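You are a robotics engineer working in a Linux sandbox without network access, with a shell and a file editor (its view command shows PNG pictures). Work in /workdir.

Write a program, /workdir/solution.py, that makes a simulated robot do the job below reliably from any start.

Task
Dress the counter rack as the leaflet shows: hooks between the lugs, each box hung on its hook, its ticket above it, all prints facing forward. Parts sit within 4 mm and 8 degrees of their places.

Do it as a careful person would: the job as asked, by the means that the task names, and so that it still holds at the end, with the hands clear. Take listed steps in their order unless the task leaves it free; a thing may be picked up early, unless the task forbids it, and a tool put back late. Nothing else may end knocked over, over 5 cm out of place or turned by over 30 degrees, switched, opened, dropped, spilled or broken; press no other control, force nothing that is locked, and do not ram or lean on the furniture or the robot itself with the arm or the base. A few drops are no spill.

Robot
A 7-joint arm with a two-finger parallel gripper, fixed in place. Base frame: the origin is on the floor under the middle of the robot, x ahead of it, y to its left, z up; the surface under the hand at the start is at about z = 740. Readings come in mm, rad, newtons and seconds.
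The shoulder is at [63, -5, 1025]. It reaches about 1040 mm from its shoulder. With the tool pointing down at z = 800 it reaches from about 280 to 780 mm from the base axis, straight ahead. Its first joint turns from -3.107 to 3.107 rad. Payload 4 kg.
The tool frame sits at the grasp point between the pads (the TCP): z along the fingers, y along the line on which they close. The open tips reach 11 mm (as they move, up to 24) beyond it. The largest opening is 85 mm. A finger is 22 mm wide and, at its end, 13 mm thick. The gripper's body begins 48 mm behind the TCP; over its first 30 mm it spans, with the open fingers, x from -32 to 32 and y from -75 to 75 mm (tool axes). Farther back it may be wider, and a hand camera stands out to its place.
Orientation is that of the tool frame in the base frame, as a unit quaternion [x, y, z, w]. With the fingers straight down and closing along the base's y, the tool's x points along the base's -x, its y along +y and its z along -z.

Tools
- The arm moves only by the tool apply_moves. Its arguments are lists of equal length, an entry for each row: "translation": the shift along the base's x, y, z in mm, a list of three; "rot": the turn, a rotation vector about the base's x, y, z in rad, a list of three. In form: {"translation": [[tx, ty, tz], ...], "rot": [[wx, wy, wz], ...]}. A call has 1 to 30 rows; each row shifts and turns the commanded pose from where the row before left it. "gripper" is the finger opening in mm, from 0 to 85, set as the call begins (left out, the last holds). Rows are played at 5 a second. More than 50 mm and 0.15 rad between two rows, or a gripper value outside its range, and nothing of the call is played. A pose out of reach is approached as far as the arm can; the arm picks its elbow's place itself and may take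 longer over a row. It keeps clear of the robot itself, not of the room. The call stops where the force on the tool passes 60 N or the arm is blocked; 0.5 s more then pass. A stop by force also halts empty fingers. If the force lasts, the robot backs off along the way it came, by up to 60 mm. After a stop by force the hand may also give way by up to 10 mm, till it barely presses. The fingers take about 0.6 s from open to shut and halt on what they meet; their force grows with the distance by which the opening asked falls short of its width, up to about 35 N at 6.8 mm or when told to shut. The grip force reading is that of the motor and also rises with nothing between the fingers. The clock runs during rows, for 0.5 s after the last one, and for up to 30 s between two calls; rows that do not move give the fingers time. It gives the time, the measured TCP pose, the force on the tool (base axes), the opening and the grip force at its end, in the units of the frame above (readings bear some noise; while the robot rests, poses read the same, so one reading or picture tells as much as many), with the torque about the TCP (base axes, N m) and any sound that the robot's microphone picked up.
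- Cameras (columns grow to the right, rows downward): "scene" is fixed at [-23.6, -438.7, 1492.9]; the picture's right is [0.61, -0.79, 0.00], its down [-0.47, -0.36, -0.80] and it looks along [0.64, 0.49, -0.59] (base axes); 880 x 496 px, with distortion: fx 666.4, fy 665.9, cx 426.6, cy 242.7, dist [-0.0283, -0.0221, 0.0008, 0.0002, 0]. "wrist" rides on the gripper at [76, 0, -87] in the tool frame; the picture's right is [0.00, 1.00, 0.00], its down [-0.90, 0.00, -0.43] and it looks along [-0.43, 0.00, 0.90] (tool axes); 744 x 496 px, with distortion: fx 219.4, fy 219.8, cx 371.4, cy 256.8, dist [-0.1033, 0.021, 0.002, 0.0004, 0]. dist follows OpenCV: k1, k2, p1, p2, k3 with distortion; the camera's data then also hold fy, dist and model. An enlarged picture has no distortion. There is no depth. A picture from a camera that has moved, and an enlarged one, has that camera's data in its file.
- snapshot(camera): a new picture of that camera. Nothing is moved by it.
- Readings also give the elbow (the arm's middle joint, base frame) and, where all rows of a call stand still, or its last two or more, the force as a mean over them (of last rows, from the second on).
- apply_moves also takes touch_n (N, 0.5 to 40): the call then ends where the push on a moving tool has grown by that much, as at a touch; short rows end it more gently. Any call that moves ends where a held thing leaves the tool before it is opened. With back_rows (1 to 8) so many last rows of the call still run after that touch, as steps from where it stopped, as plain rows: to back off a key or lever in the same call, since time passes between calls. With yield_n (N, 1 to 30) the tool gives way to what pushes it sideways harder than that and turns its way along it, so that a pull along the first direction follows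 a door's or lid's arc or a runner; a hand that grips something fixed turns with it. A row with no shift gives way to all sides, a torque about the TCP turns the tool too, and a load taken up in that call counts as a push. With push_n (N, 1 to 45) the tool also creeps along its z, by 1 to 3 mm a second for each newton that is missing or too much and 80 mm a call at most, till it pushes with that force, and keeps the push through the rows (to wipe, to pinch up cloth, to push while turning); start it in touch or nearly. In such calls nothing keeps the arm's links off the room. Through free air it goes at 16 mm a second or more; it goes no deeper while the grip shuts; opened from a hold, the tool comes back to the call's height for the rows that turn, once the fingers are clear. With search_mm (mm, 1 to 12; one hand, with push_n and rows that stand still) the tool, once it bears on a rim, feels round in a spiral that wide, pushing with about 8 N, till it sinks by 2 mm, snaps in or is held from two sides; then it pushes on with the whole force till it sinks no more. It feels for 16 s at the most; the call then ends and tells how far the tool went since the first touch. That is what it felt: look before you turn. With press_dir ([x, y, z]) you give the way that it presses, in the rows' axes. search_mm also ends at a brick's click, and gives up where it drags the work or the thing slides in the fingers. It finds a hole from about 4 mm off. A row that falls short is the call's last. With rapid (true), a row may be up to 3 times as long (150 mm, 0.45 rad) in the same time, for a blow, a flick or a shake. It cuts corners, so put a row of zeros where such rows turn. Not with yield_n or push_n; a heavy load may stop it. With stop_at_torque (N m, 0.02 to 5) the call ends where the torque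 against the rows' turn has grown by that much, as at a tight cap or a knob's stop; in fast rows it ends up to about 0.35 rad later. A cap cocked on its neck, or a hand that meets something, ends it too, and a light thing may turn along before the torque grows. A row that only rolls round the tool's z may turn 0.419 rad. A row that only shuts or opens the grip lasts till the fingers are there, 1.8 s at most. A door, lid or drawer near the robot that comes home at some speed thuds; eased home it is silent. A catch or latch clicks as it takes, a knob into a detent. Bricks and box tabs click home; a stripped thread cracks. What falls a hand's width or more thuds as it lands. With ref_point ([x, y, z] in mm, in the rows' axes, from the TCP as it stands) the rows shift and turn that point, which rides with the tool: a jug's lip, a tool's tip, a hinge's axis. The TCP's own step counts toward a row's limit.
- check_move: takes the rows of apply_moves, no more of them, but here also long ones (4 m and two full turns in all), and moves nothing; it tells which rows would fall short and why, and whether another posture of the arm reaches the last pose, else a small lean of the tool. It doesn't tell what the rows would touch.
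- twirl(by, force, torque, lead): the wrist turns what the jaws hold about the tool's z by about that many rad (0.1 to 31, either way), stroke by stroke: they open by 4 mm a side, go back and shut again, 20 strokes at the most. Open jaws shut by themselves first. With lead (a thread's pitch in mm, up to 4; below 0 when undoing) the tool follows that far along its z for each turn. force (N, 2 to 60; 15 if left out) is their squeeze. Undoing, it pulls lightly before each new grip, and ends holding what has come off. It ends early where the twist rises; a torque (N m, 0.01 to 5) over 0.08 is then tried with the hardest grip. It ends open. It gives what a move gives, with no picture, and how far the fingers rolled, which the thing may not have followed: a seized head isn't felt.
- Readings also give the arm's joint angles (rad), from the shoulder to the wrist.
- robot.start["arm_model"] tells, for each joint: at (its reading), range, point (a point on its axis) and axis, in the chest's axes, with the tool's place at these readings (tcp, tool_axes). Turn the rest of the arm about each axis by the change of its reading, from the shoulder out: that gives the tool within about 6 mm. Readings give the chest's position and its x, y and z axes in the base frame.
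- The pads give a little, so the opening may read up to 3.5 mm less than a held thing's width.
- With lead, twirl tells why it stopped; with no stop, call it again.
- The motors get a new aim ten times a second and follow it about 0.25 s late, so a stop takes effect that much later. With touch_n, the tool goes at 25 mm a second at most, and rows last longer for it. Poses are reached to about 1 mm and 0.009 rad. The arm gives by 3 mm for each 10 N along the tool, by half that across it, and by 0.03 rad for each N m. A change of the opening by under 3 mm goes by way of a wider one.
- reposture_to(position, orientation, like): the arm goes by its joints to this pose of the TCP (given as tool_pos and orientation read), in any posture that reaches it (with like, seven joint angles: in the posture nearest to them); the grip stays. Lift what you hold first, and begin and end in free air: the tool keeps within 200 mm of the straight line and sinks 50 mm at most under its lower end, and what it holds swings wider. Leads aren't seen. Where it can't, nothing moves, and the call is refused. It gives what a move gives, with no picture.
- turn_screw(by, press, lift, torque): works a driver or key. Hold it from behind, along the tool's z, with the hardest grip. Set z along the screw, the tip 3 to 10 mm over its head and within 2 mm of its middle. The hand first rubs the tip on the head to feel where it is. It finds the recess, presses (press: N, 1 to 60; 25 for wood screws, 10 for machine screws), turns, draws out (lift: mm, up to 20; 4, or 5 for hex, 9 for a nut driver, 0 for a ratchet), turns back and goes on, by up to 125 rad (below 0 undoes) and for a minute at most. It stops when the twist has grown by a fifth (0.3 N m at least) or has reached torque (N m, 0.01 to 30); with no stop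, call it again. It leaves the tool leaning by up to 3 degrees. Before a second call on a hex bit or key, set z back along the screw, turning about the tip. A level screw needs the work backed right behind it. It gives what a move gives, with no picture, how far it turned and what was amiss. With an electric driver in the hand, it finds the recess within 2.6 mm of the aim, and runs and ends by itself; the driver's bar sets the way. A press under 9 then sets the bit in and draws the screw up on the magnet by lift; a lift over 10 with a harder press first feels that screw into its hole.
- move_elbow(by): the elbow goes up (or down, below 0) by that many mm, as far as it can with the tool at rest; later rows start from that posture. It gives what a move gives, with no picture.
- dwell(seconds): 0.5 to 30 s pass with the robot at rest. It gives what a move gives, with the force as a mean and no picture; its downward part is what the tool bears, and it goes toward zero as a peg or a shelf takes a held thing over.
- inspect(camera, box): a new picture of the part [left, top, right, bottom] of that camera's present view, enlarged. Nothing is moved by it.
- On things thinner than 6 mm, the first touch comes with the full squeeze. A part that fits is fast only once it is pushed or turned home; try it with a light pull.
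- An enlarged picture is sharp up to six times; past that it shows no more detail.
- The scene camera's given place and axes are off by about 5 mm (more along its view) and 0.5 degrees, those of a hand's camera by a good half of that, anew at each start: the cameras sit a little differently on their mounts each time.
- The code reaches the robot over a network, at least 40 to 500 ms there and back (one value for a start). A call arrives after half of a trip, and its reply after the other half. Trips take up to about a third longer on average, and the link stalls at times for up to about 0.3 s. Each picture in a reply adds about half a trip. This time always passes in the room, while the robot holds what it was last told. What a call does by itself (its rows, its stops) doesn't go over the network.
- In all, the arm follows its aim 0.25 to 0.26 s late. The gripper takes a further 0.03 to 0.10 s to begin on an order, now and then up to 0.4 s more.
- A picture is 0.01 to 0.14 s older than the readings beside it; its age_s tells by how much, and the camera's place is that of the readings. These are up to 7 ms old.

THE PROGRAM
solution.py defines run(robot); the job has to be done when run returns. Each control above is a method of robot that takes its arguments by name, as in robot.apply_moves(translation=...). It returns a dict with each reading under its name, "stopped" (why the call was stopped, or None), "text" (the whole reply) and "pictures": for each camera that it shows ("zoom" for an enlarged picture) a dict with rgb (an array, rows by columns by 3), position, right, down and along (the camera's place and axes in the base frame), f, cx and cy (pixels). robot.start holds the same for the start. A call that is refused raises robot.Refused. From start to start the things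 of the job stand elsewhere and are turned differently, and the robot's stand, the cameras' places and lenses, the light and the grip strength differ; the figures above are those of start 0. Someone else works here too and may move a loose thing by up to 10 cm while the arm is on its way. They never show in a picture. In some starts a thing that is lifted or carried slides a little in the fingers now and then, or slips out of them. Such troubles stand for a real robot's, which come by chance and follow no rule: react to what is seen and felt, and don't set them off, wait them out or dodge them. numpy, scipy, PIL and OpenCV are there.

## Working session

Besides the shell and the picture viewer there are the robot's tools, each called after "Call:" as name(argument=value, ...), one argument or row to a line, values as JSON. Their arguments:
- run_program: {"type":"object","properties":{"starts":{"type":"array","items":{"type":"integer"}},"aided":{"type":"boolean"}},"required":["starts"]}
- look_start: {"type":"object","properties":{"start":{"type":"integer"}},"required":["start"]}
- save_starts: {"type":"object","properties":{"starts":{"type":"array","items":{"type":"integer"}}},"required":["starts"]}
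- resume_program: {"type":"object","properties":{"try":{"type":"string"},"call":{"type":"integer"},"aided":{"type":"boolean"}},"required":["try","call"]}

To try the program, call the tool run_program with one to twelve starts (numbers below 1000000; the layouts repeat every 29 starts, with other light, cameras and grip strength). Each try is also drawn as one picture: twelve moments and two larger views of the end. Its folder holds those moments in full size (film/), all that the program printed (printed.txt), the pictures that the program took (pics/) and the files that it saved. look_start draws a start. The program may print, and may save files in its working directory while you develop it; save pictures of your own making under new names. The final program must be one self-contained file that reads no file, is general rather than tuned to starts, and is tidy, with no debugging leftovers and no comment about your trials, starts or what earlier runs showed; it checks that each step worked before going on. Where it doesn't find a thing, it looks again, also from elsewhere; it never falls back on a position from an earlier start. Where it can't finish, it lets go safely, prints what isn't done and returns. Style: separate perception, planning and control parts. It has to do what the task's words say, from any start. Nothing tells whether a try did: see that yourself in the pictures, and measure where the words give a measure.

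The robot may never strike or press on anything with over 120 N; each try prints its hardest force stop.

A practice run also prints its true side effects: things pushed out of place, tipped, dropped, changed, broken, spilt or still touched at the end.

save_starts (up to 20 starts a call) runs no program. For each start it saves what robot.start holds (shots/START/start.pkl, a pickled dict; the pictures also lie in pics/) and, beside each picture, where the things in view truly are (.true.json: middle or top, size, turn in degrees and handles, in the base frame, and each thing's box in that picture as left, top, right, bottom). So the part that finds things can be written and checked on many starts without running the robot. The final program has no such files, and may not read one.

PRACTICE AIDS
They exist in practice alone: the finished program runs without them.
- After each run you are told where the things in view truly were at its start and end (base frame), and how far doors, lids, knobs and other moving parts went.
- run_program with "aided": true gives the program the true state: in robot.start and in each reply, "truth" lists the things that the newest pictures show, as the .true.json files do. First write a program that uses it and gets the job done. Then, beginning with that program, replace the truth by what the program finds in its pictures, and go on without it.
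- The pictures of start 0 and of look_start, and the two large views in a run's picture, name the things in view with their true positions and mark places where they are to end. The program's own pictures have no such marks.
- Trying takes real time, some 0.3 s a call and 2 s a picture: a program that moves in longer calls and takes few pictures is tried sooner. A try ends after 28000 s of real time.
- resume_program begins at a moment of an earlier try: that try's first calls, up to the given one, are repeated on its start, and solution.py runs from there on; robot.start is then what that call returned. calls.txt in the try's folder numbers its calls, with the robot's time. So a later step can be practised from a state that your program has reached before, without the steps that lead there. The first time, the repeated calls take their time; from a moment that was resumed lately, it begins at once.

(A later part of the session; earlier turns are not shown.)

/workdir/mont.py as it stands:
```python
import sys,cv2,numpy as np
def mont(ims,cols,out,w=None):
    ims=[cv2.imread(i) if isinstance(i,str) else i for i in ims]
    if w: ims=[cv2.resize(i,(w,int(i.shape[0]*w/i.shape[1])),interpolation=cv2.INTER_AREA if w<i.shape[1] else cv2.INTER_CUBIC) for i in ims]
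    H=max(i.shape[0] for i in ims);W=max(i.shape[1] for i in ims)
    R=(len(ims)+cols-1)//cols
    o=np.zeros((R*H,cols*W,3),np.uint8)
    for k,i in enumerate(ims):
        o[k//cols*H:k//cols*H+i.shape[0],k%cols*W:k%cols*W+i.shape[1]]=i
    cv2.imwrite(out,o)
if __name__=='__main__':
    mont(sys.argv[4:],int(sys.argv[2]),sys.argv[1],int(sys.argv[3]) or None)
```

```bash
cd /workdir; cat tmp/g2.py; cat dev.py | head -60; for s in 3 5 8; do echo "== $s"; grep "^PART\|^TROUBLE\|^NO GRIP\|^DROP\|^END\|LOST" runs/029_start$s/log.txt | cut -c1-150 | uniq -c | head -60; done
```

```text
import sys; sys.path.insert(0,'/workdir')
from dev import *; load(globals(),'n')
from tmp.p1 import describe
log=print
CUR=[None]
def show(thing,views,fit,place,tag="fit"): print("   ",thing.name,f"{fit.score:.2f} {fit.support:.2f}",where(CUR[0],fit.place))
def where(S, place):
    p = inverse(S.rack) @ place
    return f"{p[:3,3].round(0)} yaw {np.degrees(bearing(p[:3,0])):.0f} down {-p[2,:3].round(2)}"
def state(run,n,start):
    K=Kinematics(pickle.load(open(f'shots/{start}/start.pkl','rb')))
    V=views_of(run); d=V[n]
    S=Scene(); S.rack=S.table=d['rack']
    for t in S.things:
        t.place=d['places'][t.name]
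        if t in S.parts and t.place is not None and apart(t.place,S.goal(t))[0]<25: t.done=True
    L=Lookout.__new__(Lookout); L.scene=S; CUR[0]=S
    return S,L,V,Planner(K,S)
if __name__=='__main__':
    S,L,V,P=state('023_start21',76,21); part=S.tickets[0]
    views=[mkview(V[n]) for n in range(72,78)]
    t0=time.time()
    fits=L._search(part,part.fallen,views,S.rack @ pose((0, -HANGS_AHEAD, TAB_LEVEL)), (-120, 120, -25, 25),5.0)
    print([(round(float(f.score),2),where(S,f.place)) for f in fits],time.time()-t0)
    f=L._leaning_fit(part,views+[mkview(V[n]) for n in (70,71)],fits[0].place)
    print([t for t in V[70]['truth'] if 'ticket' in t['name']], apply(f.place,(0,0,11)))
    part.place=f.place; tr=P.transfer(part); print(describe(tr.tool),apply(tr.tool,(0,0,tip_reach(54))),tr.rest and where(S,tr.rest[-1]))
    S,L,V,P=state('023_start0',129,0); part=S.tickets[0]
    for ns in ((91,92),(125,126),(129,130)):
        views=[mkview(V[n]) for n in ns]; print(ns)
        fits=L._search(part,part.fallen,views,pose([*apply(S.rack,(292,55,0))[:2],740]),(-24,24,-24,24),4.0)
        for f in fits[:3]: L._leaning_fit(part,views,f.place); print()
import glob,pickle,json,os,sys,time,re
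import numpy as np, cv2
from mont import mont
np.set_printoptions(suppress=True,precision=2,linewidth=200)
G={}
def load(g,upto='y'):
    global G; G=g; g['keep_fit']=lambda *a:None
    for f in sorted(glob.glob('/workdir/src/[a-y]_*.py')):
        if os.path.basename(f)[0]<=upto: exec(compile(open(f).read(),f,'exec'),g)
def draw(view,shape,place,img=None,col=(255,0,255),text=None):
    if img is None: img=view.rgb[:,:,::-1].copy()
    P=G['apply'](place,shape.edges_seen(G['apply'](G['inverse'](place),view.eye))[0])
    for u in view.project(P[view.sees(P)]):
        cv2.circle(img,(int(u[0]*16),int(u[1]*16)),18,col,-1,cv2.LINE_AA,4)
    if text: cv2.putText(img,text,(5,28),0,.9,(0,255,255),2)
    return img
def views_of(run):
    out={}
    with open(f'/workdir/runs/{run}/views.pkl','rb') as f:
        while True:
            try: d=pickle.load(f)
            except EOFError: break
            d['pic']['rgb']=cv2.imdecode(d['pic']['rgb'],1); out[d['n']]=d
    return out
def mkview(d,corr=None,grey=None):
    v=G['View'](d['pic'],d['correction'] if corr is None else corr,grey if grey is not None else d.get('grey')); v.tool=d['tool']
    if v.tool is not None: v.hand=G['placed'](G['hand_outline'](d['gap']),v.tool)
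    v.n=d['n']; return v
def tpose(t, local): return G['pose'](t['centre'], [0, 0, np.radians(t['yaw'])]) @ G['pose'](local)
== 3
      1 PART right hook [-204.  -81.   56.] yaw 10 down [-0.01 -0.01 -1.  ] y+0+ tip [  0.   0. -14.] 
      1 DROP right hook [ 41. -29. 245.] yaw -0 down [-0.01  0.   -1.  ]
      1       LOST t=231.5 at [ 42.  -29.1 294.4] miss [0. 0. 0.] 0.000 F [ 0.2  0.4 -0.2] gap 0.1  
      1 TROUBLE a part slipped from the fingers
      1 PART right hook [42. 11. 15.] yaw -0 down [ 0.    1.   -0.01] x+124- tip [  0.  -41.3 -22.6] REST [ 228. -100.    7.] yaw 90 down [-0.  1. -0.]
      1 PART right hook [ 230. -100.    7.] yaw 89 down [-0.    1.    0.01] x+34- tip [-0.  -5.   5.2] 
      1 PART middle hook [-258.  -90.   56.] yaw 10 down [-0.   -0.02 -1.  ] y+0+ tip [  0.   0. -14.] 
      1 TROUBLE a move was cut short: None
      1 PART middle hook [  61. -198.    7.] yaw 90 down [-0.    1.   -0.02] x+79- tip [0.  3.3 4.8] REST [-166. -206.    7.] yaw -45 down [-0.  1. -0.]
      1       LOST t=794.1 at [-128.4 -193.7  212.1] miss [0. 0. 0.] 0.000 F [ 0.  -0.3 -0.1] gap 0.1  the held thing left the tool; the commanded pose is now
      1 TROUBLE a part slipped from the fingers
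      1 NO GRIP middle hook [ -74. -198.   15.] yaw -96 down [-0.  0.  1.]
      1 PART left hook [-311.  -99.   56.] yaw 10 down [ 0.01 -0.03 -1.  ] y+0+ tip [  0.   0. -14.] 
      1 TROUBLE a move was cut short: None
      1 NO GRIP middle hook [ -75. -199.   15.] yaw -96 down [-0.  0.  1.]
      1 PART left hook [-311.  -99.   56.] yaw 10 down [ 0.01 -0.03 -1.  ] y+0+ tip [  0.   0. -14.] 
      1 DROP left hook [-69.   0. 207.] yaw 0 down [-0.    0.01 -1.  ]
      1       LOST t=1036.5 at [-70.8  -1.7 254.6] miss [0. 0. 0.] 0.000 F [ 0.  -0.8  0.7] gap 0.0  
      1 TROUBLE a part slipped from the fingers
      1 NO GRIP middle hook [ -74. -199.   16.] yaw -96 down [0.   0.01 1.  ]
      1 PART left hook [-64.  -0. 189.] yaw 0 down [ 0.31 -0.03 -0.95] y+0+ tip [  0.   0. -14.] 
      1 NO GRIP middle hook [ -74. -199.   16.] yaw -96 down [0.   0.01 1.  ]
      1 PART left hook [-91.   1. 183.] yaw 0 down [-0.    0.01 -1.  ] y+0+ tip [  0.   0. -14.] REST [  99. -200.   35.] yaw 90 down [-0.  -0.1 -1. ]
      1 TROUBLE the left hook is not as it was seen before
      1 NO GRIP middle hook [ -74. -199.   17.] yaw -96 down [0.   0.01 1.  ]
      1 PART right hook [ 89.   1. 185.] yaw 0 down [ 0.01 -0.05 -1.  ] y+0+ tip [  0.   0. -14.] REST [ 160. -160.   35.] yaw -45 down [-0.  -0.1 -1. ]
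      1 TROUBLE the right hook is not as it was seen before
      1 NO GRIP middle hook [ -74. -199.   17.] yaw -96 down [0.   0.01 1.  ]
      1 TROUBLE out of sight or out of reach: middle hook
      1 NO GRIP middle hook [ -75. -199.   17.] yaw -96 down [0.   0.01 1.  ]
      1 TROUBLE out of sight or out of reach: middle hook
      1 NO GRIP middle hook [ -75. -199.   17.] yaw -96 down [-0.    0.01  1.  ]
      1 TROUBLE out of sight or out of reach: middle hook
      1 NO GRIP middle hook [ -75. -198.   17.] yaw -96 down [0.   0.01 1.  ]
      1 TROUBLE out of sight or out of reach: middle hook
      1 PART left hook [  55. -199.    8.] yaw 88 down [0. 1. 0.] x+79- tip [0.  3.3 4.8] REST [-152. -200.    7.] yaw 90 down [-0.  1. -0.]
      1 PART left hook [-153. -198.    7.] yaw 91 down [-0.    1.   -0.01] x+56+ tip [-0.  -0.   1.3] REST [-381. -200.   35.] yaw 90 down [-0.  -0.1 -1. ]
      1       LOST t=2651.8 at [-362.5 -199.1   90.6] miss [0. 0. 0.] 0.000 F [ 0.   0.  -0.9] gap 0.1  
      1 TROUBLE a part slipped from the fingers
      1 PART right hook [ 190. -129.    8.] yaw -45 down [ 0.01  1.   -0.  ] x+56- tip [ 0.   0.8 11.5] REST [  99. -200.   35.] yaw 45 down [-0.  -0.1 -1. ]
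      1 TROUBLE a swing was cut short: None
      1 PART right hook [ 190. -129.    8.] yaw -45 down [ 0.01  1.   -0.  ] x+56- tip [ 0.   0.8 11.5] REST [  99. -200.   35.] yaw 45 down [-0.  -0.1 -1. ]
      1 TROUBLE a move was cut short: stopped in row 8: the force on the tool passed its limit at 60 N (the readings are from after the stop); the commanded p
      1 PART right hook [ 148. -110.    7.] yaw -4 down [ 0.01  1.   -0.  ] z [ 0.  1. -0.] tip [  0. -40. -27.] REST [-121. -227.    7.] yaw -49 down [-0.  1
      1 TROUBLE the right hook is not as it was seen before
      1 PART right hook [-118. -220.    6.] yaw -45 down [ 0.    1.   -0.01] x+45+ tip [-0.  -2.1  2.1] REST [-115. -222.   35.] yaw 131 down [-0.  -0.1 -1. ]
      1 PART right hook [-117. -219.   33.] yaw 132 down [ 0.01 -0.11 -0.99] y+0+ tip [  0.   0. -14.] 
      1       LOST t=3450.7 at [ 88.6  -0.4 225.9] miss [0. 0. 0.] 0.000 F [0.6 0.8 2.8] gap 0.1  stopped in row 4: the force on the tool changed by as much a
      1 TROUBLE a part slipped from the fingers
      1 PART left hook [-241. -574.   13.] yaw 16 down [-0.96 -0.26 -0.08] y-112- tip [0. 0. 0.] REST [-120. -227.   14.] yaw 137 down [-1.  -0.1  0. ]
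      1 PART left hook [-120. -231.   12.] yaw 109 down [-1.   -0.08  0.04] y-56- tip [0. 0. 0.] 
      1 TROUBLE out of sight or out of reach: right hook
      1 END 3770.9 real 7495 [('left hook', 7), ('middle hook', 24), ('right hook', 13), ('red box', 0), ('green box', 0), ('blue box', 0), ('red ticket', 0),
== 5
      1 PART right hook [-287.  -89.   56.] yaw 30 down [ 0.01 -0.   -1.  ] y+0+ tip [  0.   0. -14.] 
      1 PART left hook [-334. -115.   56.] yaw 29 down [ 0.   -0.01 -1.  ] y+0+ tip [  0.   0. -14.] 
      1 PART middle hook [-240.  -63.   56.] yaw 30 down [ 0.   -0.01 -1.  ] y+0- tip [  0.   0. -14.] 
      1 PART green box [  -6. -202.   80.] yaw -105 down [ 0. -0. -1.] x+23+ tip [  0.    3.8 -31.2] 
      1 PART blue box [  86. -173.   62.] yaw 22 down [ 0. -0. -1.] x+23+ tip [  0.    3.8 -31.2] 
      1 PART red box [ 257. -114.   88.] yaw -107 down [ 0. -0. -1.] x+23+ tip [  0.    3.8 -31.2] 
      1 PART blue ticket [282.  -6.  19.] yaw 2 down [-0.   -0.06 -1.  ] x+23+ tip [0.  4.2 9.8] 
      1 DROP blue ticket [ 44. -11. 240.] yaw -0 down [ 0.  0. -1.]
      1       LOST t=565.1 at [ 44.3 -14.8 267.1] miss [0. 0. 0.] 0.000 F [-0.2  0.2  0.7] gap 0.2  
      1 TROUBLE a part slipped from the fingers
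      1 PART red ticket [281.  31.  19.] yaw 3 down [-0.01  0.03 -1.  ] x+23+ tip [0.  4.2 9.8] 
      1 DROP red ticket [ -59. -152.   57.] yaw -1 down [ 0.    0.86 -0.51]
      1       LOST t=1178.2 at [ -57.6 -132.4   70.4] miss [0. 0. 0.] 0.000 F [-5.3 -0.6 -4.4] gap 0.2  
      1 TROUBLE a part slipped from the fingers
      1 PART red ticket [ -45. -197.    1.] yaw -0 down [-0.  1.  0.] DRAG by [ -0. -40.   0.] z [ 0.    0.25 -0.97] x [0.   0.97 0.25]
      1 PART red ticket [ -45. -229.    1.] yaw -0 down [-0.  1.  0.] x+90+ tip [ 0.  1. 20.] REST [281.  -3.  19.] yaw 138 down [-0.  1. -0.]
      1 PART red ticket [282.  -2.  19.] yaw 139 down [ 0.  1. -0.] x+45+ tip [ 0.   6.7 13.3] 
      1 NO GRIP blue ticket [-105.   40.   10.] yaw -87 down [-0.  1. -0.]
      1 PART green ticket [291.  68.  18.] yaw 4 down [-0.01 -0.08 -1.  ] x+23+ tip [0.  4.2 9.8] 
      1 NO GRIP blue ticket [-105.   40.   10.] yaw -87 down [-0.  1. -0.]
      1 TROUBLE out of sight or out of reach: blue ticket
      1 NO GRIP blue ticket [-105.   40.   10.] yaw -88 down [-0.  1. -0.]
      1 TROUBLE out of sight or out of reach: blue ticket
      1 NO GRIP blue ticket [-105.   40.   10.] yaw -87 down [-0.  1. -0.]
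      1 TROUBLE out of sight or out of reach: blue ticket
      1 NO GRIP blue ticket [-105.   40.   10.] yaw -87 down [-0.  1. -0.]
      1 TROUBLE out of sight or out of reach: blue ticket
      1 PART green box [  1. -26. 140.] yaw -24 down [ 0. -0. -1.] x+90+ tip [ -0.  -2. -66.] REST [ 213. -198.   11.] yaw -90 down [-0.  1. -0.]
      1 PART green box [ 212. -198.   11.] yaw -90 down [0. 1. 0.] x+45+ tip [  0.    1.4 -23.4] 
      1 NO GRIP red box [-90. -27. 139.] yaw 25 down [ 0.01  0.01 -1.  ]
      1 PART green box [  1. -37. 139.] yaw -0 down [-0.01 -0.01 -1.  ] x+45+ tip [  0.    7.1 -29.1] REST [ 272. -198.   80.] yaw -90 down [-0. -0. -1.]
      1 NO GRIP red box [-90. -27. 139.] yaw 25 down [ 0.01  0.01 -1.  ]
      1 PART blue box [ 90. -35. 139.] yaw -1 down [ 0.    0.01 -1.  ] x+23+ tip [  0.    3.8 -31.2] REST [-148. -200.   62.] yaw 90 down [-0. -0. -1.]
      1 NO GRIP red box [-90. -27. 139.] yaw 25 down [ 0.01  0.01 -1.  ]
      1 PART right hook [ 90.   1. 185.] yaw 1 down [ 0.   -0.01 -1.  ] y+0+ tip [  0.   0. -14.] REST [ 152. -198.   35.] yaw 90 down [-0.  -0.1 -1. ]
      1 TROUBLE the right hook is not as it was seen before
      1 PART red box [-90. -27. 140.] yaw 26 down [ 0.01  0.01 -1.  ] x+68+ tip [  0.    3.7 -75.5] REST [   4. -230.    9.] yaw -135 down [-0.  1. -0.]
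      1 TROUBLE no free route
      3 TROUBLE out of sight or out of reach: red box
      1 PART right hook [ 115. -200.    7.] yaw 90 down [ 0.    1.   -0.01] x+34- tip [-0.  -5.   5.2] 
      1 TROUBLE no free route
      1 PART right hook [ 115. -200.    7.] yaw 90 down [ 0.    1.   -0.01] x+34- tip [-0.  -5.   5.2] 
      1 TROUBLE no free route
      1 PART right hook [ 115. -200.    7.] yaw 90 down [ 0.    1.   -0.01] x+34- tip [-0.  -5.   5.2] 
      1 TROUBLE no free route
      1 PART right hook [ 115. -200.    7.] yaw 90 down [ 0.    1.   -0.01] x+34- tip [-0.  -5.   5.2] 
      1 TROUBLE no free route
      1 PART right hook [ 115. -200.    7.] yaw 90 down [ 0.    1.   -0.01] x+34- tip [-0.  -5.   5.2] 
      1 TROUBLE no free route
      1 PART right hook [ 115. -200.    7.] yaw 90 down [ 0.    1.   -0.01] x+34- tip [-0.  -5.   5.2] 
      1 TROUBLE no free route
      1 PART right hook [ 115. -200.    7.] yaw 90 down [ 0.    1.   -0.01] x+34- tip [-0.  -5.   5.2] 
      1 TROUBLE no free route
      1 PART right hook [ 115. -200.    7.] yaw 90 down [ 0.    1.   -0.01] x+34- tip [-0.  -5.   5.2] 
      1 TROUBLE no free route
      1 PART right hook [ 115. -200.    7.] yaw 90 down [ 0.    1.   -0.01] x+34- tip [-0.  -5.   5.2] 
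      1 TROUBLE no free route
      1 PART right hook [ 115. -200.    7.] yaw 90 down [ 0.    1.   -0.01] x+34- tip [-0.  -5.   5.2] 
      1 TROUBLE no free route
      1 PART right hook [ 115. -200.    7.] yaw 90 down [ 0.    1.   -0.01] x+34- tip [-0.  -5.   5.2] 
== 8
      1 PART right hook [-270. -112.   56.] yaw 24 down [ 0.   -0.01 -1.  ] y+11+ tip [  2.7   0.  -13.7] 
      1 PART left hook [-319. -133.   56.] yaw 24 down [ 0.01 -0.01 -1.  ] y+0+ tip [  0.   0. -14.] 
      1 PART middle hook [-221.  -89.   56.] yaw 24 down [ 0.   -0.01 -1.  ] y+0+ tip [  0.   0. -14.] 
      1 PART green box [ -47. -179.   80.] yaw -50 down [ 0.  0. -1.] x+23+ tip [  0.    3.8 -31.2] 
      1 PART red box [ 169. -202.   88.] yaw 54 down [-0.  0. -1.] x+23+ tip [  0.    3.8 -31.2] 
      1 PART blue box [  58. -170.   62.] yaw -12 down [-0. -0. -1.] x+11+ tip [  0.    2.  -31.8] 
      1 PART blue ticket [214.   1.  19.] yaw -18 down [ 0.   -0.04 -1.  ] y+0+ tip [ 8.  0. 12.] REST [ 233. -200.   13.] yaw -90 down [-0.    0.37 -0.93]
      1 NO GRIP blue ticket [ 223. -200.    1.] yaw -91 down [-0.  1.  0.]
      1 NO GRIP red ticket [225.  36.  19.] yaw -18 down [-0.    0.09 -1.  ]
      1 NO GRIP green ticket [236.  69.  18.] yaw -17 down [ 0.   -0.05 -1.  ]
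      1 TROUBLE out of sight or out of reach: blue ticket, red ticket, green ticket
      1 NO GRIP blue ticket [ 223. -200.    1.] yaw -91 down [-0.  1.  0.]
      1 NO GRIP red ticket [225.  36.  19.] yaw -17 down [-0.    0.09 -1.  ]
      1 NO GRIP green ticket [236.  69.  18.] yaw -17 down [ 0.   -0.04 -1.  ]
      1 TROUBLE out of sight or out of reach: blue ticket, red ticket, green ticket
      1 NO GRIP blue ticket [ 223. -200.    1.] yaw -91 down [-0.  1.  0.]
      1 NO GRIP red ticket [225.  36.  19.] yaw -17 down [ 0.   0.1 -1. ]
      1 NO GRIP green ticket [236.  69.  18.] yaw -18 down [-0.   -0.03 -1.  ]
      1 TROUBLE out of sight or out of reach: blue ticket, red ticket, green ticket
      1 NO GRIP blue ticket [ 223. -200.    1.] yaw -91 down [-0.  1.  0.]
      1 NO GRIP red ticket [225.  36.  19.] yaw -17 down [-0.   0.1 -1. ]
      1 NO GRIP green ticket [236.  69.  17.] yaw -17 down [ 0.   -0.02 -1.  ]
      1 TROUBLE out of sight or out of reach: blue ticket, red ticket, green ticket
      1 END 1010.5 real 1687 [('red ticket', 20), ('green ticket', 20), ('blue ticket', 21)]
```

```bash
cd /workdir; grep -n -B7 "^TROUBLE a move was cut short\|^TROUBLE a swing was cut" runs/029_start3/log.txt | cut -c1-330 | sed 's/stops so far.*//'
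```

```text
252-      move t=564.8 at [-258.5  -89.8  110.1] miss [-0.4  0.8  0. ] 0.000 F [-0.6 -0.3  0.6] gap 14.8  
253-      picture 36 f=826 real 1011
254-    held middle hook pics [36] score 0.61 sup 0.91 moved [-0.3 -0.  -0.3] [-0.3  0.8  0.5] TRUE err [-0.5 -0.3 -0.3] tilt 1/0
255-      move t=568.5 at [-257.8  -91.4  199.8] miss [-0.6 -1.5  0.2] 0.000 F [-0.8 -0.2 -0.2] gap 14.8  
256-      swing t=571.3 at [-149.3  -71.3  190.8] miss [ 0.1 -0.1  0.5] 0.006 F [ 0.3 -1.2 -0.7] gap 14.8 [ 1.05  0.54 -0.03  1.51  0.03  1.08 -1.18] off 0.03 
257-      move t=573.1 at [-162.5  -19.5  112.7] miss [ 1.2 -1.4 12.4] 0.044 F [ -5.6 -11.9  21.3] gap 14.8  
258-      move t=573.9 at [-162.9  -15.2  113.9] miss [ 4.   2.  13.6] 0.037 F [ -4.4 -17.6  40.8] gap 14.8  
259:TROUBLE a move was cut short: None
--
399-    fit middle hook pics [55, 56] score 0.51 sup 0.59 moved [-1.2 -0.5  0.4] [ 0.8  1.5 -0.4] TRUE err [ 0.4 13.7 -3.7] tilt 104/180
400-    fit middle hook pics [55, 56] score 0.51 sup 0.58 moved [-0.7 -0.1 -0.4] [ 0.2  1.4 -0.1] TRUE err [ 0.5 13.4 -2.6] tilt 105/180
401-NO GRIP middle hook [ -74. -198.   15.] yaw -96 down [-0.  0.  1.]
402-PART left hook [-311.  -99.   56.] yaw 10 down [ 0.01 -0.03 -1.  ] y+0+ tip [  0.   0. -14.] 
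403-  REFUSED [ 1.58 -0.62 -0.7   2.38  0.34  1.24 -1.64] [ 1.51 -0.2  -0.47  2.06  0.23  1.17 -1.75]
404-      move t=926.8 at [-115.4 -438.2  298. ] miss [ 45.8 -99.4  -6.7] 0.452 F [ 0.   0.  -0.3] gap 84.8   out of reach, approached as far as the arm can: row 1 (row 1: the arm would meet the robot's body; short by 6.0 mm and 0.035 rad)
405-      move t=927.6 at [-115.4 -438.4  297.7] miss [ 45.7 -99.5  -7. ] 0.452 F [ 0.9  0.9 -0.7] gap 84.8   out of reach, approached as far as the arm can: row 1 (row 1: the arm would meet the robot's body; short by 27.0 mm and 0.105 rad)
406:TROUBLE a move was cut short: None
--
1077-      swing t=2650.0 at [-360.3 -200.2  196.2] miss [-0.3 -0.4 -0.4] 0.003 F [ 0.  -0.9 -0.8] gap 26.0 [ 1.2   0.6   0.28  2.16  1.55 -1.19 -0.46] off 0.07 
1078-      LOST t=2651.8 at [-362.5 -199.1   90.6] miss [0. 0. 0.] 0.000 F [ 0.   0.  -0.9] gap 0.1  
1079-TROUBLE a part slipped from the fingers
1080-      move t=2652.8 at [-362.9 -198.5   91.5] miss [  0.1   0.7 -89.1] 0.003 F [-0.6  0.7  0.3] gap 0.1  stopped in row 1: the held thing left the tool; the commanded pose is now the measured one
1081-PART right hook [ 190. -129.    8.] yaw -45 down [ 0.01  1.   -0.  ] x+56- tip [ 0.   0.8 11.5] REST [  99. -200.   35.] yaw 45 down [-0.  -0.1 -1. ]
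1082-      move t=2684.4 at [-363.1 -200.9  210.6] miss [-1.8 -1.5 -0.9] 0.002 F [0.5 0.6 0.5] gap 0.1  
1083-      swing t=2688.4 at [-71.  141.9 159.8] miss [-11.2  14.3  11.4] 0.019 F [-10.2  14.8  12.3] gap 0.1 [ 0.84  0.68  0.01  1.72  1.09 -0.09  0.55] off 0.08 
1084:TROUBLE a swing was cut short: None
1085-      move t=2689.4 at [-64.9 142.6 162.3] miss [  4.9  -3.8 -12.5] 0.008 F [-5.3 12.3 -3.8] gap 0.1  
1086-      move t=2690.2 at [-63.1 141.3 173.5] miss [ 5.2 -6.  -1.3] 0.013 F [-3.6  3.8 -2.5] gap 0.1  
1087-PART right hook [ 190. -129.    8.] yaw -45 down [ 0.01  1.   -0.  ] x+56- tip [ 0.   0.8 11.5] REST [  99. -200.   35.] yaw 45 down [-0.  -0.1 -1. ]
1088-      swing t=2724.1 at [241.   40.3 269.7] miss [ 0.3 -0.1  0.1] 0.003 F [-1.1  0.2 -0.6] gap 0.1 [ 0.4   0.56 -0.23  1.38  0.63  0.9   1.64] off 0.02 
1089-      swing t=2728.1 at [ 197.3 -155.7  219.7] miss [0.3 0.  0.1] 0.004 F [-0.1 -0.7  0.5] gap 0.1 [ 0.05  0.86 -0.37  1.03  0.07  1.84  2.77] off 0.02 
1090-      move t=2731.2 at [ 227.3 -103.9  127.3] miss [-19.4  -8.1  42.7] 0.080 F [-5.8 -2.4 -0.2] gap 0.1  stopped in row 8: the force on the tool passed its limit at 60 N (the readings are from after the stop); the commanded pose is now the measured one 
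1091:TROUBLE a move was cut short: stopped in row 8: the force on the tool passed its limit at 60 N (the readings are from after the stop); the commanded pose is now the measured one
```

```bash
cd /workdir; grep -n -B6 -A3 "^TROUBLE a move was cut short: None" runs/029_start6/log.txt | cut -c1-330 | sed 's/stops so far.*//'; n=$(grep -n "^TROUBLE no free route" runs/029_start5/log.txt | head -1 | cut -d: -f1); sed -n "$((n-24)),$((n+14))p" runs/029_start5/log.txt | cut -c1-220
```

```text
293-PART right hook [-27. -53.  21.] yaw 179 down [ 1.   -0.    0.01] y+135+ tip [0. 0. 0.] REST [ 265. -207.   14.] yaw -141 down [ 1.  -0.1  0. ]
294-      swing t=743.8 at [  88.7 -173.3  171.1] miss [-0.6  0.2  0.4] 0.003 F [0.4 0.1 0.2] gap 85.2 [ 0.09  0.59 -0.02  1.52 -0.26  1.09  0.59] off 0.00  
295-      swing t=748.2 at [ -10.7 -148.1  207.3] miss [0.1 0.1 0.2] 0.005 F [-0.3  0.2  0.8] gap 85.2 [ 0.62  0.55  0.02  1.48  0.25  1.23 -0.64] off 0.03  
296-      swing t=752.6 at [-123.5  -79.3  318.6] miss [-0.1 -0.1 -0.2] 0.004 F [-0.3 -0.5 -0.2] gap 85.2 [ 1.14  0.5   0.02  1.45  0.78  1.36 -1.9 ] off 0.02  
297-      move t=755.9 at [-106.6  -68.8   92.9] miss [-10.9  12.8   4.9] 0.064 F [-18.    5.8  12.6] gap 85.6   
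298-      move t=756.9 at [-72.6 -72.4  81.8] miss [ 10.5 -13.8  -6.2] 0.046 F [-0.9  1.5  0.8] gap 85.4   
299:TROUBLE a move was cut short: None
300-      move t=758.5 at [ -82.1 -125.1  173.3] miss [0.1 0.7 1.5] 0.018 F [ 0.1 -0.3  0.4] gap 85.4   
301-      swing t=761.4 at [-198.5 -176.1  232.7] miss [-0.4 -0.   0.2] 0.003 F [ 0.2 -0.3  0.3] gap 85.4 [ 1.22  0.27  0.01  1.93  0.61  0.92 -1.5 ] off 0.02  
302-      swing t=764.3 at [-300.1 -249.2  295.9] miss [-0.2  0.2 -0.1] 0.005 F [0.  0.8 0.4] gap 85.4 [ 1.26 -0.07 -0.08  2.06  0.32  0.79 -0.75] off 0.09  
    fit right hook pics [193, 194] score 0.62 sup 0.52 moved [-0.1 -0.2  0.5] [-3.1  0.8 -0.5] TRUE err [10.2  2.6 -5.8] tilt 67/90
    fit right hook pics [193, 194] score 0.63 sup 0.54 moved [ 0.2  0.1 -0.2] [-1.9  1.  -1.5] TRUE err [ 9.6  1.7 -5.4] tilt 69/90
    fit right hook pics [193, 194] score 0.64 sup 0.59 moved [-0.3 -0.8 -0.5] [-7.3  1.4  1.7] TRUE err [ 6.8  1.8 -2.6] tilt 76/90
    fit right hook pics [193, 194] score 0.78 sup 0.87 moved [-0.1 -0.3 -1.2] [-12.6   4.5  -0.6] TRUE err [1.3 0.5 0.2] tilt 89/90
PART red box [-90. -27. 140.] yaw 26 down [ 0.01  0.01 -1.  ] x+68+ tip [  0.    3.7 -75.5] REST [   4. -230.    9.] yaw -135 down [-0.  1. -0.]
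      move t=2931.4 at [ 224.  -337.8  225.5] miss [-0.2  0.1 -0.2] 0.003 F [ 0.3  0.9 -0.2] gap 85.2  
      swing t=2936.0 at [ 341.5 -334.   205.7] miss [0.4 0.2 0.2] 0.002 F [-0.7 -0.6 -0.1] gap 85.2 [-1.19  0.19 -0.36  2.22  0.18  0.19  1.04] off 0.03 
      swing t=2940.6 at [  31.2 -166.3  263.9] miss [-0.1  0.3 -0.5] 0.004 F [-0.7  0.7  0.3] gap 85.2 [-1.16  0.45 -0.69  2.41  1.16 -0.74 -0.24] off 0.01 
      move t=2944.3 at [-56.3 -99.2  99.4] miss [0.1 0.5 0. ] 0.001 F [ 0.  -0.4  0.8] gap 85.2  
      grip t=2946.1 at [-56.6 -99.2  99.5] miss [0. 0. 0.] 0.000 F [ 0.3 -0.2  0.7] gap 70.2 70.0 
      picture 195 f=478 real 4999
    fit red box pics [195] score 0.67 sup 0.98 moved [0.3 0.2 0.3] [-0.1 -0.2 -0.1] TRUE err [0.5 0.8 0. ] tilt 1/0
   tint red box 195 -1 0.81 1.0 1.06
      move t=2950.0 at [-63.5 -83.2  91. ] miss [-0.7 -0.1 -0.9] 0.006 F [-0.5  0.5  0.5] gap 70.2  
      move t=2953.0 at [-82.7 -41.5  73.2] miss [-0.4 -0.8  1. ] 0.006 F [-1.1 -0.3 -0.1] gap 70.2 {'touch_n': 4.0} 
      picture 196 f=265 real 5008
    fit red box pics [196] score 0.69 sup 0.96 moved [ 0.  -0.8  0.2] [ 0.3 -0.1 -0.3] TRUE err [0.8 0.3 0.2] tilt 0/0
   tint red box 196 -1 0.67 1.0 1.1
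      move t=2956.5 at [-83.9 -40.5  72. ] miss [ 1.   0.6 -0.3] 0.004 F [0.  0.1 0.3] gap 70.2 {'touch_n': 4.0} 
      grip t=2958.2 at [-83.8 -40.5  71.9] miss [0. 0. 0.] 0.000 F [ 0.   0.1 -0.3] gap 53.0 0 
      grip t=2959.8 at [-83.8 -40.5  71.9] miss [0. 0. 0.] 0.000 F [-1.1  0.5  0.5] gap 53.0 0 
      move t=2962.3 at [-84.2 -94.8  78.2] miss [-0.9 -0.   0.4] 0.000 F [ 0.5  0.7 -0.3] gap 53.0  
      picture 197 f=280 real 5021
    held red box pics [197] score 0.64 sup 0.91 moved [0.1 1.1 0. ] [-0.2 -0.2 -0.5] TRUE err [0.7 1.2 0.5] tilt 1/0
TROUBLE no free route
      move t=2969.3 at [-84.6 -93.8  27.8] miss [ 0.8  0.7 27.8] 0.002 F [-0.2  0.7 -0.3] gap 53.0 {'touch_n': 4.0} stopped in row 13: the force on the tool changed by as much as was asked; the commanded pose now lies on
      grip t=2971.1 at [-84.6 -93.8  27.8] miss [0. 0. 0.] 0.000 F [-0.4  0.2 -0.1] gap 69.6 69.0 
      move t=2973.0 at [ -56.1 -152.4   55.9] miss [-0.4 -0.9  0.8] 0.002 F [ 0.1 -0.2  0.2] gap 69.6  
TROUBLE out of sight or out of reach: red box
TROUBLE out of sight or out of reach: red box
TROUBLE out of sight or out of reach: red box
PART right hook [ 115. -200.    7.] yaw 90 down [ 0.    1.   -0.01] x+34- tip [-0.  -5.   5.2] 
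TROUBLE no free route
PART right hook [ 115. -200.    7.] yaw 90 down [ 0.    1.   -0.01] x+34- tip [-0.  -5.   5.2] 
TROUBLE no free route
PART right hook [ 115. -200.    7.] yaw 90 down [ 0.    1.   -0.01] x+34- tip [-0.  -5.   5.2] 
TROUBLE no free route
PART right hook [ 115. -200.    7.] yaw 90 down [ 0.    1.   -0.01] x+34- tip [-0.  -5.   5.2] 
TROUBLE no free route
```

```bash
cd /workdir; cat tmp/g5.py; grep -n "picture" runs/029_start3/log.txt | awk -F: '$1>1060 && $1<1100' | cut -c1-80; sed -n 1070,1080p runs/029_start3/log.txt | cut -c1-200; grep -n "2684.4\|2688.4\|2651.8" runs/029_start3/calls.txt; grep -n "2973.0" runs/029_start5/calls.txt; ls shots | tr '\n' ' '; cat src/a_geom.py | sed -n 1,110p
```

```text
from tmp.g2 import *
S,L,V,P=state('028_start37',65,8); K=P.kinematics
part=S.tickets[2]; d=V[65]; hand=d['hand']; tool=d['tool']
print(where(S,tool), where(S,S.hooks[2].place))
load=hand_blocks(54)+placed(part.shape.blocks,hand); obst=S.obstacles()
goals=[p@inverse(hand) for p in S.way_in(part)]; goals+=[backed_off(goals[-1])]
print('posture goals',K.posture(goals)[0],K.posture(goals)[1][0])
ins=P.escapes(goals[0],load,obst); outs=P.escapes(tool,load,obst)
for l,w in ins: 
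    s,q=K.posture(w[::-1]+goals[1:]); print('in',round(l),[apply(inverse(S.rack),p[:3,3]).round() for p in w],s,q[0])
for l,w in outs: print('out',round(l),[apply(inverse(S.rack),p[:3,3]).round() for p in w],K.posture(w)[1][-1])
q0=K.posture([tool])[1][0]
for l,w in ins[:2]:
    s,q=K.posture(w[::-1]+goals[1:])
    for l2,w2 in outs[:6]:
        line=np.linspace(K.posture(w2)[1][-1],q[0],40); c=clearance(load,K.tools(line),P.free_air(obst)); print(c.min().round(),c.argmin(),end=' | ')
    print()
1061:      picture 157 f=769 real 5379
1065:      picture 158 f=498 real 5387
1071:      picture 159 f=534 real 5399
1099:      picture 160 f=474 real 5721
      move t=2634.1 at [-165.8 -199.    43.2] miss [-1.2  0.3  0.9] 0.000 F [ 0.3 -0.2 -0.4] gap 26.0  
      picture 159 f=534 real 5399
    held left hook pics [159] score 0.63 sup 0.95 moved [-0.1 -0.5  1. ] [0.2 0.2 0.6] TRUE err [0.4 0.4 0.3] tilt 90/90
      move t=2638.8 at [-166.3 -199.   269.6] miss [-0.5  0.3  1.5] 0.006 F [0.6 0.1 0.5] gap 26.0  
      swing t=2641.7 at [-198.3  -37.7  253.3] miss [0.6 0.1 0.1] 0.004 F [0.4 0.  1.2] gap 26.0 [ 1.27  0.43 -0.2   1.69  0.81  0.92  0.33] off 0.05 
      swing t=2644.5 at [-264.3   28.7  295.3] miss [-0.7 -0.  -0. ] 0.002 F [-0.8  0.5 -0.3] gap 26.0 [1.3  0.35 0.04 1.85 1.05 0.18 0.07] off 0.01 
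      swing t=2647.3 at [-334.5  -38.6  215. ] miss [ 0.2 -0.3  0.3] 0.004 F [0.2 0.6 0.7] gap 26.0 [ 1.23  0.47  0.13  2.    1.28 -0.5  -0.17] off 0.07 
      swing t=2650.0 at [-360.3 -200.2  196.2] miss [-0.3 -0.4 -0.4] 0.003 F [ 0.  -0.9 -0.8] gap 26.0 [ 1.2   0.6   0.28  2.16  1.55 -1.19 -0.46] off 0.07 
      LOST t=2651.8 at [-362.5 -199.1   90.6] miss [0. 0. 0.] 0.000 F [ 0.   0.  -0.9] gap 0.1  
TROUBLE a part slipped from the fingers
      move t=2652.8 at [-362.9 -198.5   91.5] miss [  0.1   0.7 -89.1] 0.003 F [-0.6  0.7  0.3] gap 0.1  stopped in row 1: the held thing left the tool; the commanded pose is now the measured one
841:841 2651.8 s apply_moves
843:843 2684.4 s apply_moves
844:844 2688.4 s reposture_to
991:991 2973.0 s apply_moves
0 1 10 11 12 13 14 15 16 17 18 19 2 20 21 22 23 24 25 26 27 28 29 3 30 31 4 5 6 7 8 9 """Dress a counter rack: hooks between the lugs, a box on each hook and its ticket above it."""

import contextlib
import copy
import functools
import itertools
from collections import namedtuple

import cv2
import numpy as np
from scipy.optimize import least_squares
from scipy.spatial.transform import Rotation

# ======================================================================================
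# Geometry.  A pose is a 4 x 4 matrix; lengths are in mm, angles in rad.
# ======================================================================================

RIGHT, BACK, UP = np.eye(3)
LEFT, FRONT, DOWN = -np.eye(3)


def pose(position=(0, 0, 0), turn=(0, 0, 0)):
    """The pose with this position and this rotation (a matrix or a rotation vector)."""
    turn = np.asarray(turn, float)
    out = np.eye(4)
    out[:3, :3] = turn if turn.ndim == 2 else cv2.Rodrigues(turn)[0]
    out[:3, 3] = position
    return out


def nudge(six):
    """The pose, or the stack of poses, for rows of a shift and a rotation vector."""
    six = np.array(six, float)
    out = np.tile(np.eye(4), six.shape[:-1] + (1, 1))
    out[..., :3, :3], out[..., :3, 3] = Rotation.from_rotvec(six[..., 3:6]).as_matrix(), six[..., :3]
    return out


def inverse(p):
    return np.linalg.inv(p)


def apply(p, points):
    """Points moved by a pose, or by each of a stack of poses."""
    points = np.asarray(points, float)
    if p.ndim == 2:
        return points @ p[:3, :3].T + p[:3, 3]
    return points @ np.swapaxes(p[..., :3, :3], -1, -2) + p[..., None, :3, 3]


def shifted(p, by):
    return pose(by) @ p


def turn_between(a, b):
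    """The rotation vector, in base axes, that turns pose a into pose b."""
    return Rotation.from_matrix(b[:3, :3] @ a[:3, :3].T).as_rotvec()


def apart(a, b):
    """Distance and angle between two poses."""
    return np.linalg.norm(a[:3, 3] - b[:3, 3]), np.linalg.norm(turn_between(a, b))


def between(poses, step=15.0):
    """Poses along the straight lines through these poses, about one step apart."""
    out = [poses[0]]
    for a, b in zip(poses, poses[1:]):
        shift, turn = b[:3, 3] - a[:3, 3], turn_between(a, b)
        count = 1 + int(max(np.linalg.norm(shift), 200 * np.linalg.norm(turn)) / step)
        out += [pose(a[:3, 3] + s * shift, pose(turn=s * turn)[:3, :3] @ a[:3, :3])
                for s in np.arange(1, count + 1) / count]
    return np.array(out)


def bearing(vector):
    return np.arctan2(vector[1], vector[0])


def wrap(angle):
    return (angle + np.pi) % (2 * np.pi) - np.pi


def unit(v):
    return v / (np.linalg.norm(v, axis=-1, keepdims=True) + 1e-12)


def ramp(x, zero, one):
    return np.clip((x - zero) / (one - zero), 0, 1)


def grid(*axes):
    return np.array(list(itertools.product(*axes)), float)


class Block:
    """A cuboid, given by two corners in a frame."""

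    SIGNS = grid((-1, 1), (-1, 1), (-1, 1))

    def __init__(self, low, high, frame=None):
        low, high = np.minimum(low, high), np.maximum(low, high)
        self.frame = pose((low + high) / 2) if frame is None else frame @ pose((low + high) / 2)
        self.half = (high - low) / 2

    def moved(self, by, grow=0.0):
        return Block(-self.half - grow, self.half + grow, by @ self.frame)

    def corners(self):
        return apply(self.frame, self.SIGNS * self.half)
```

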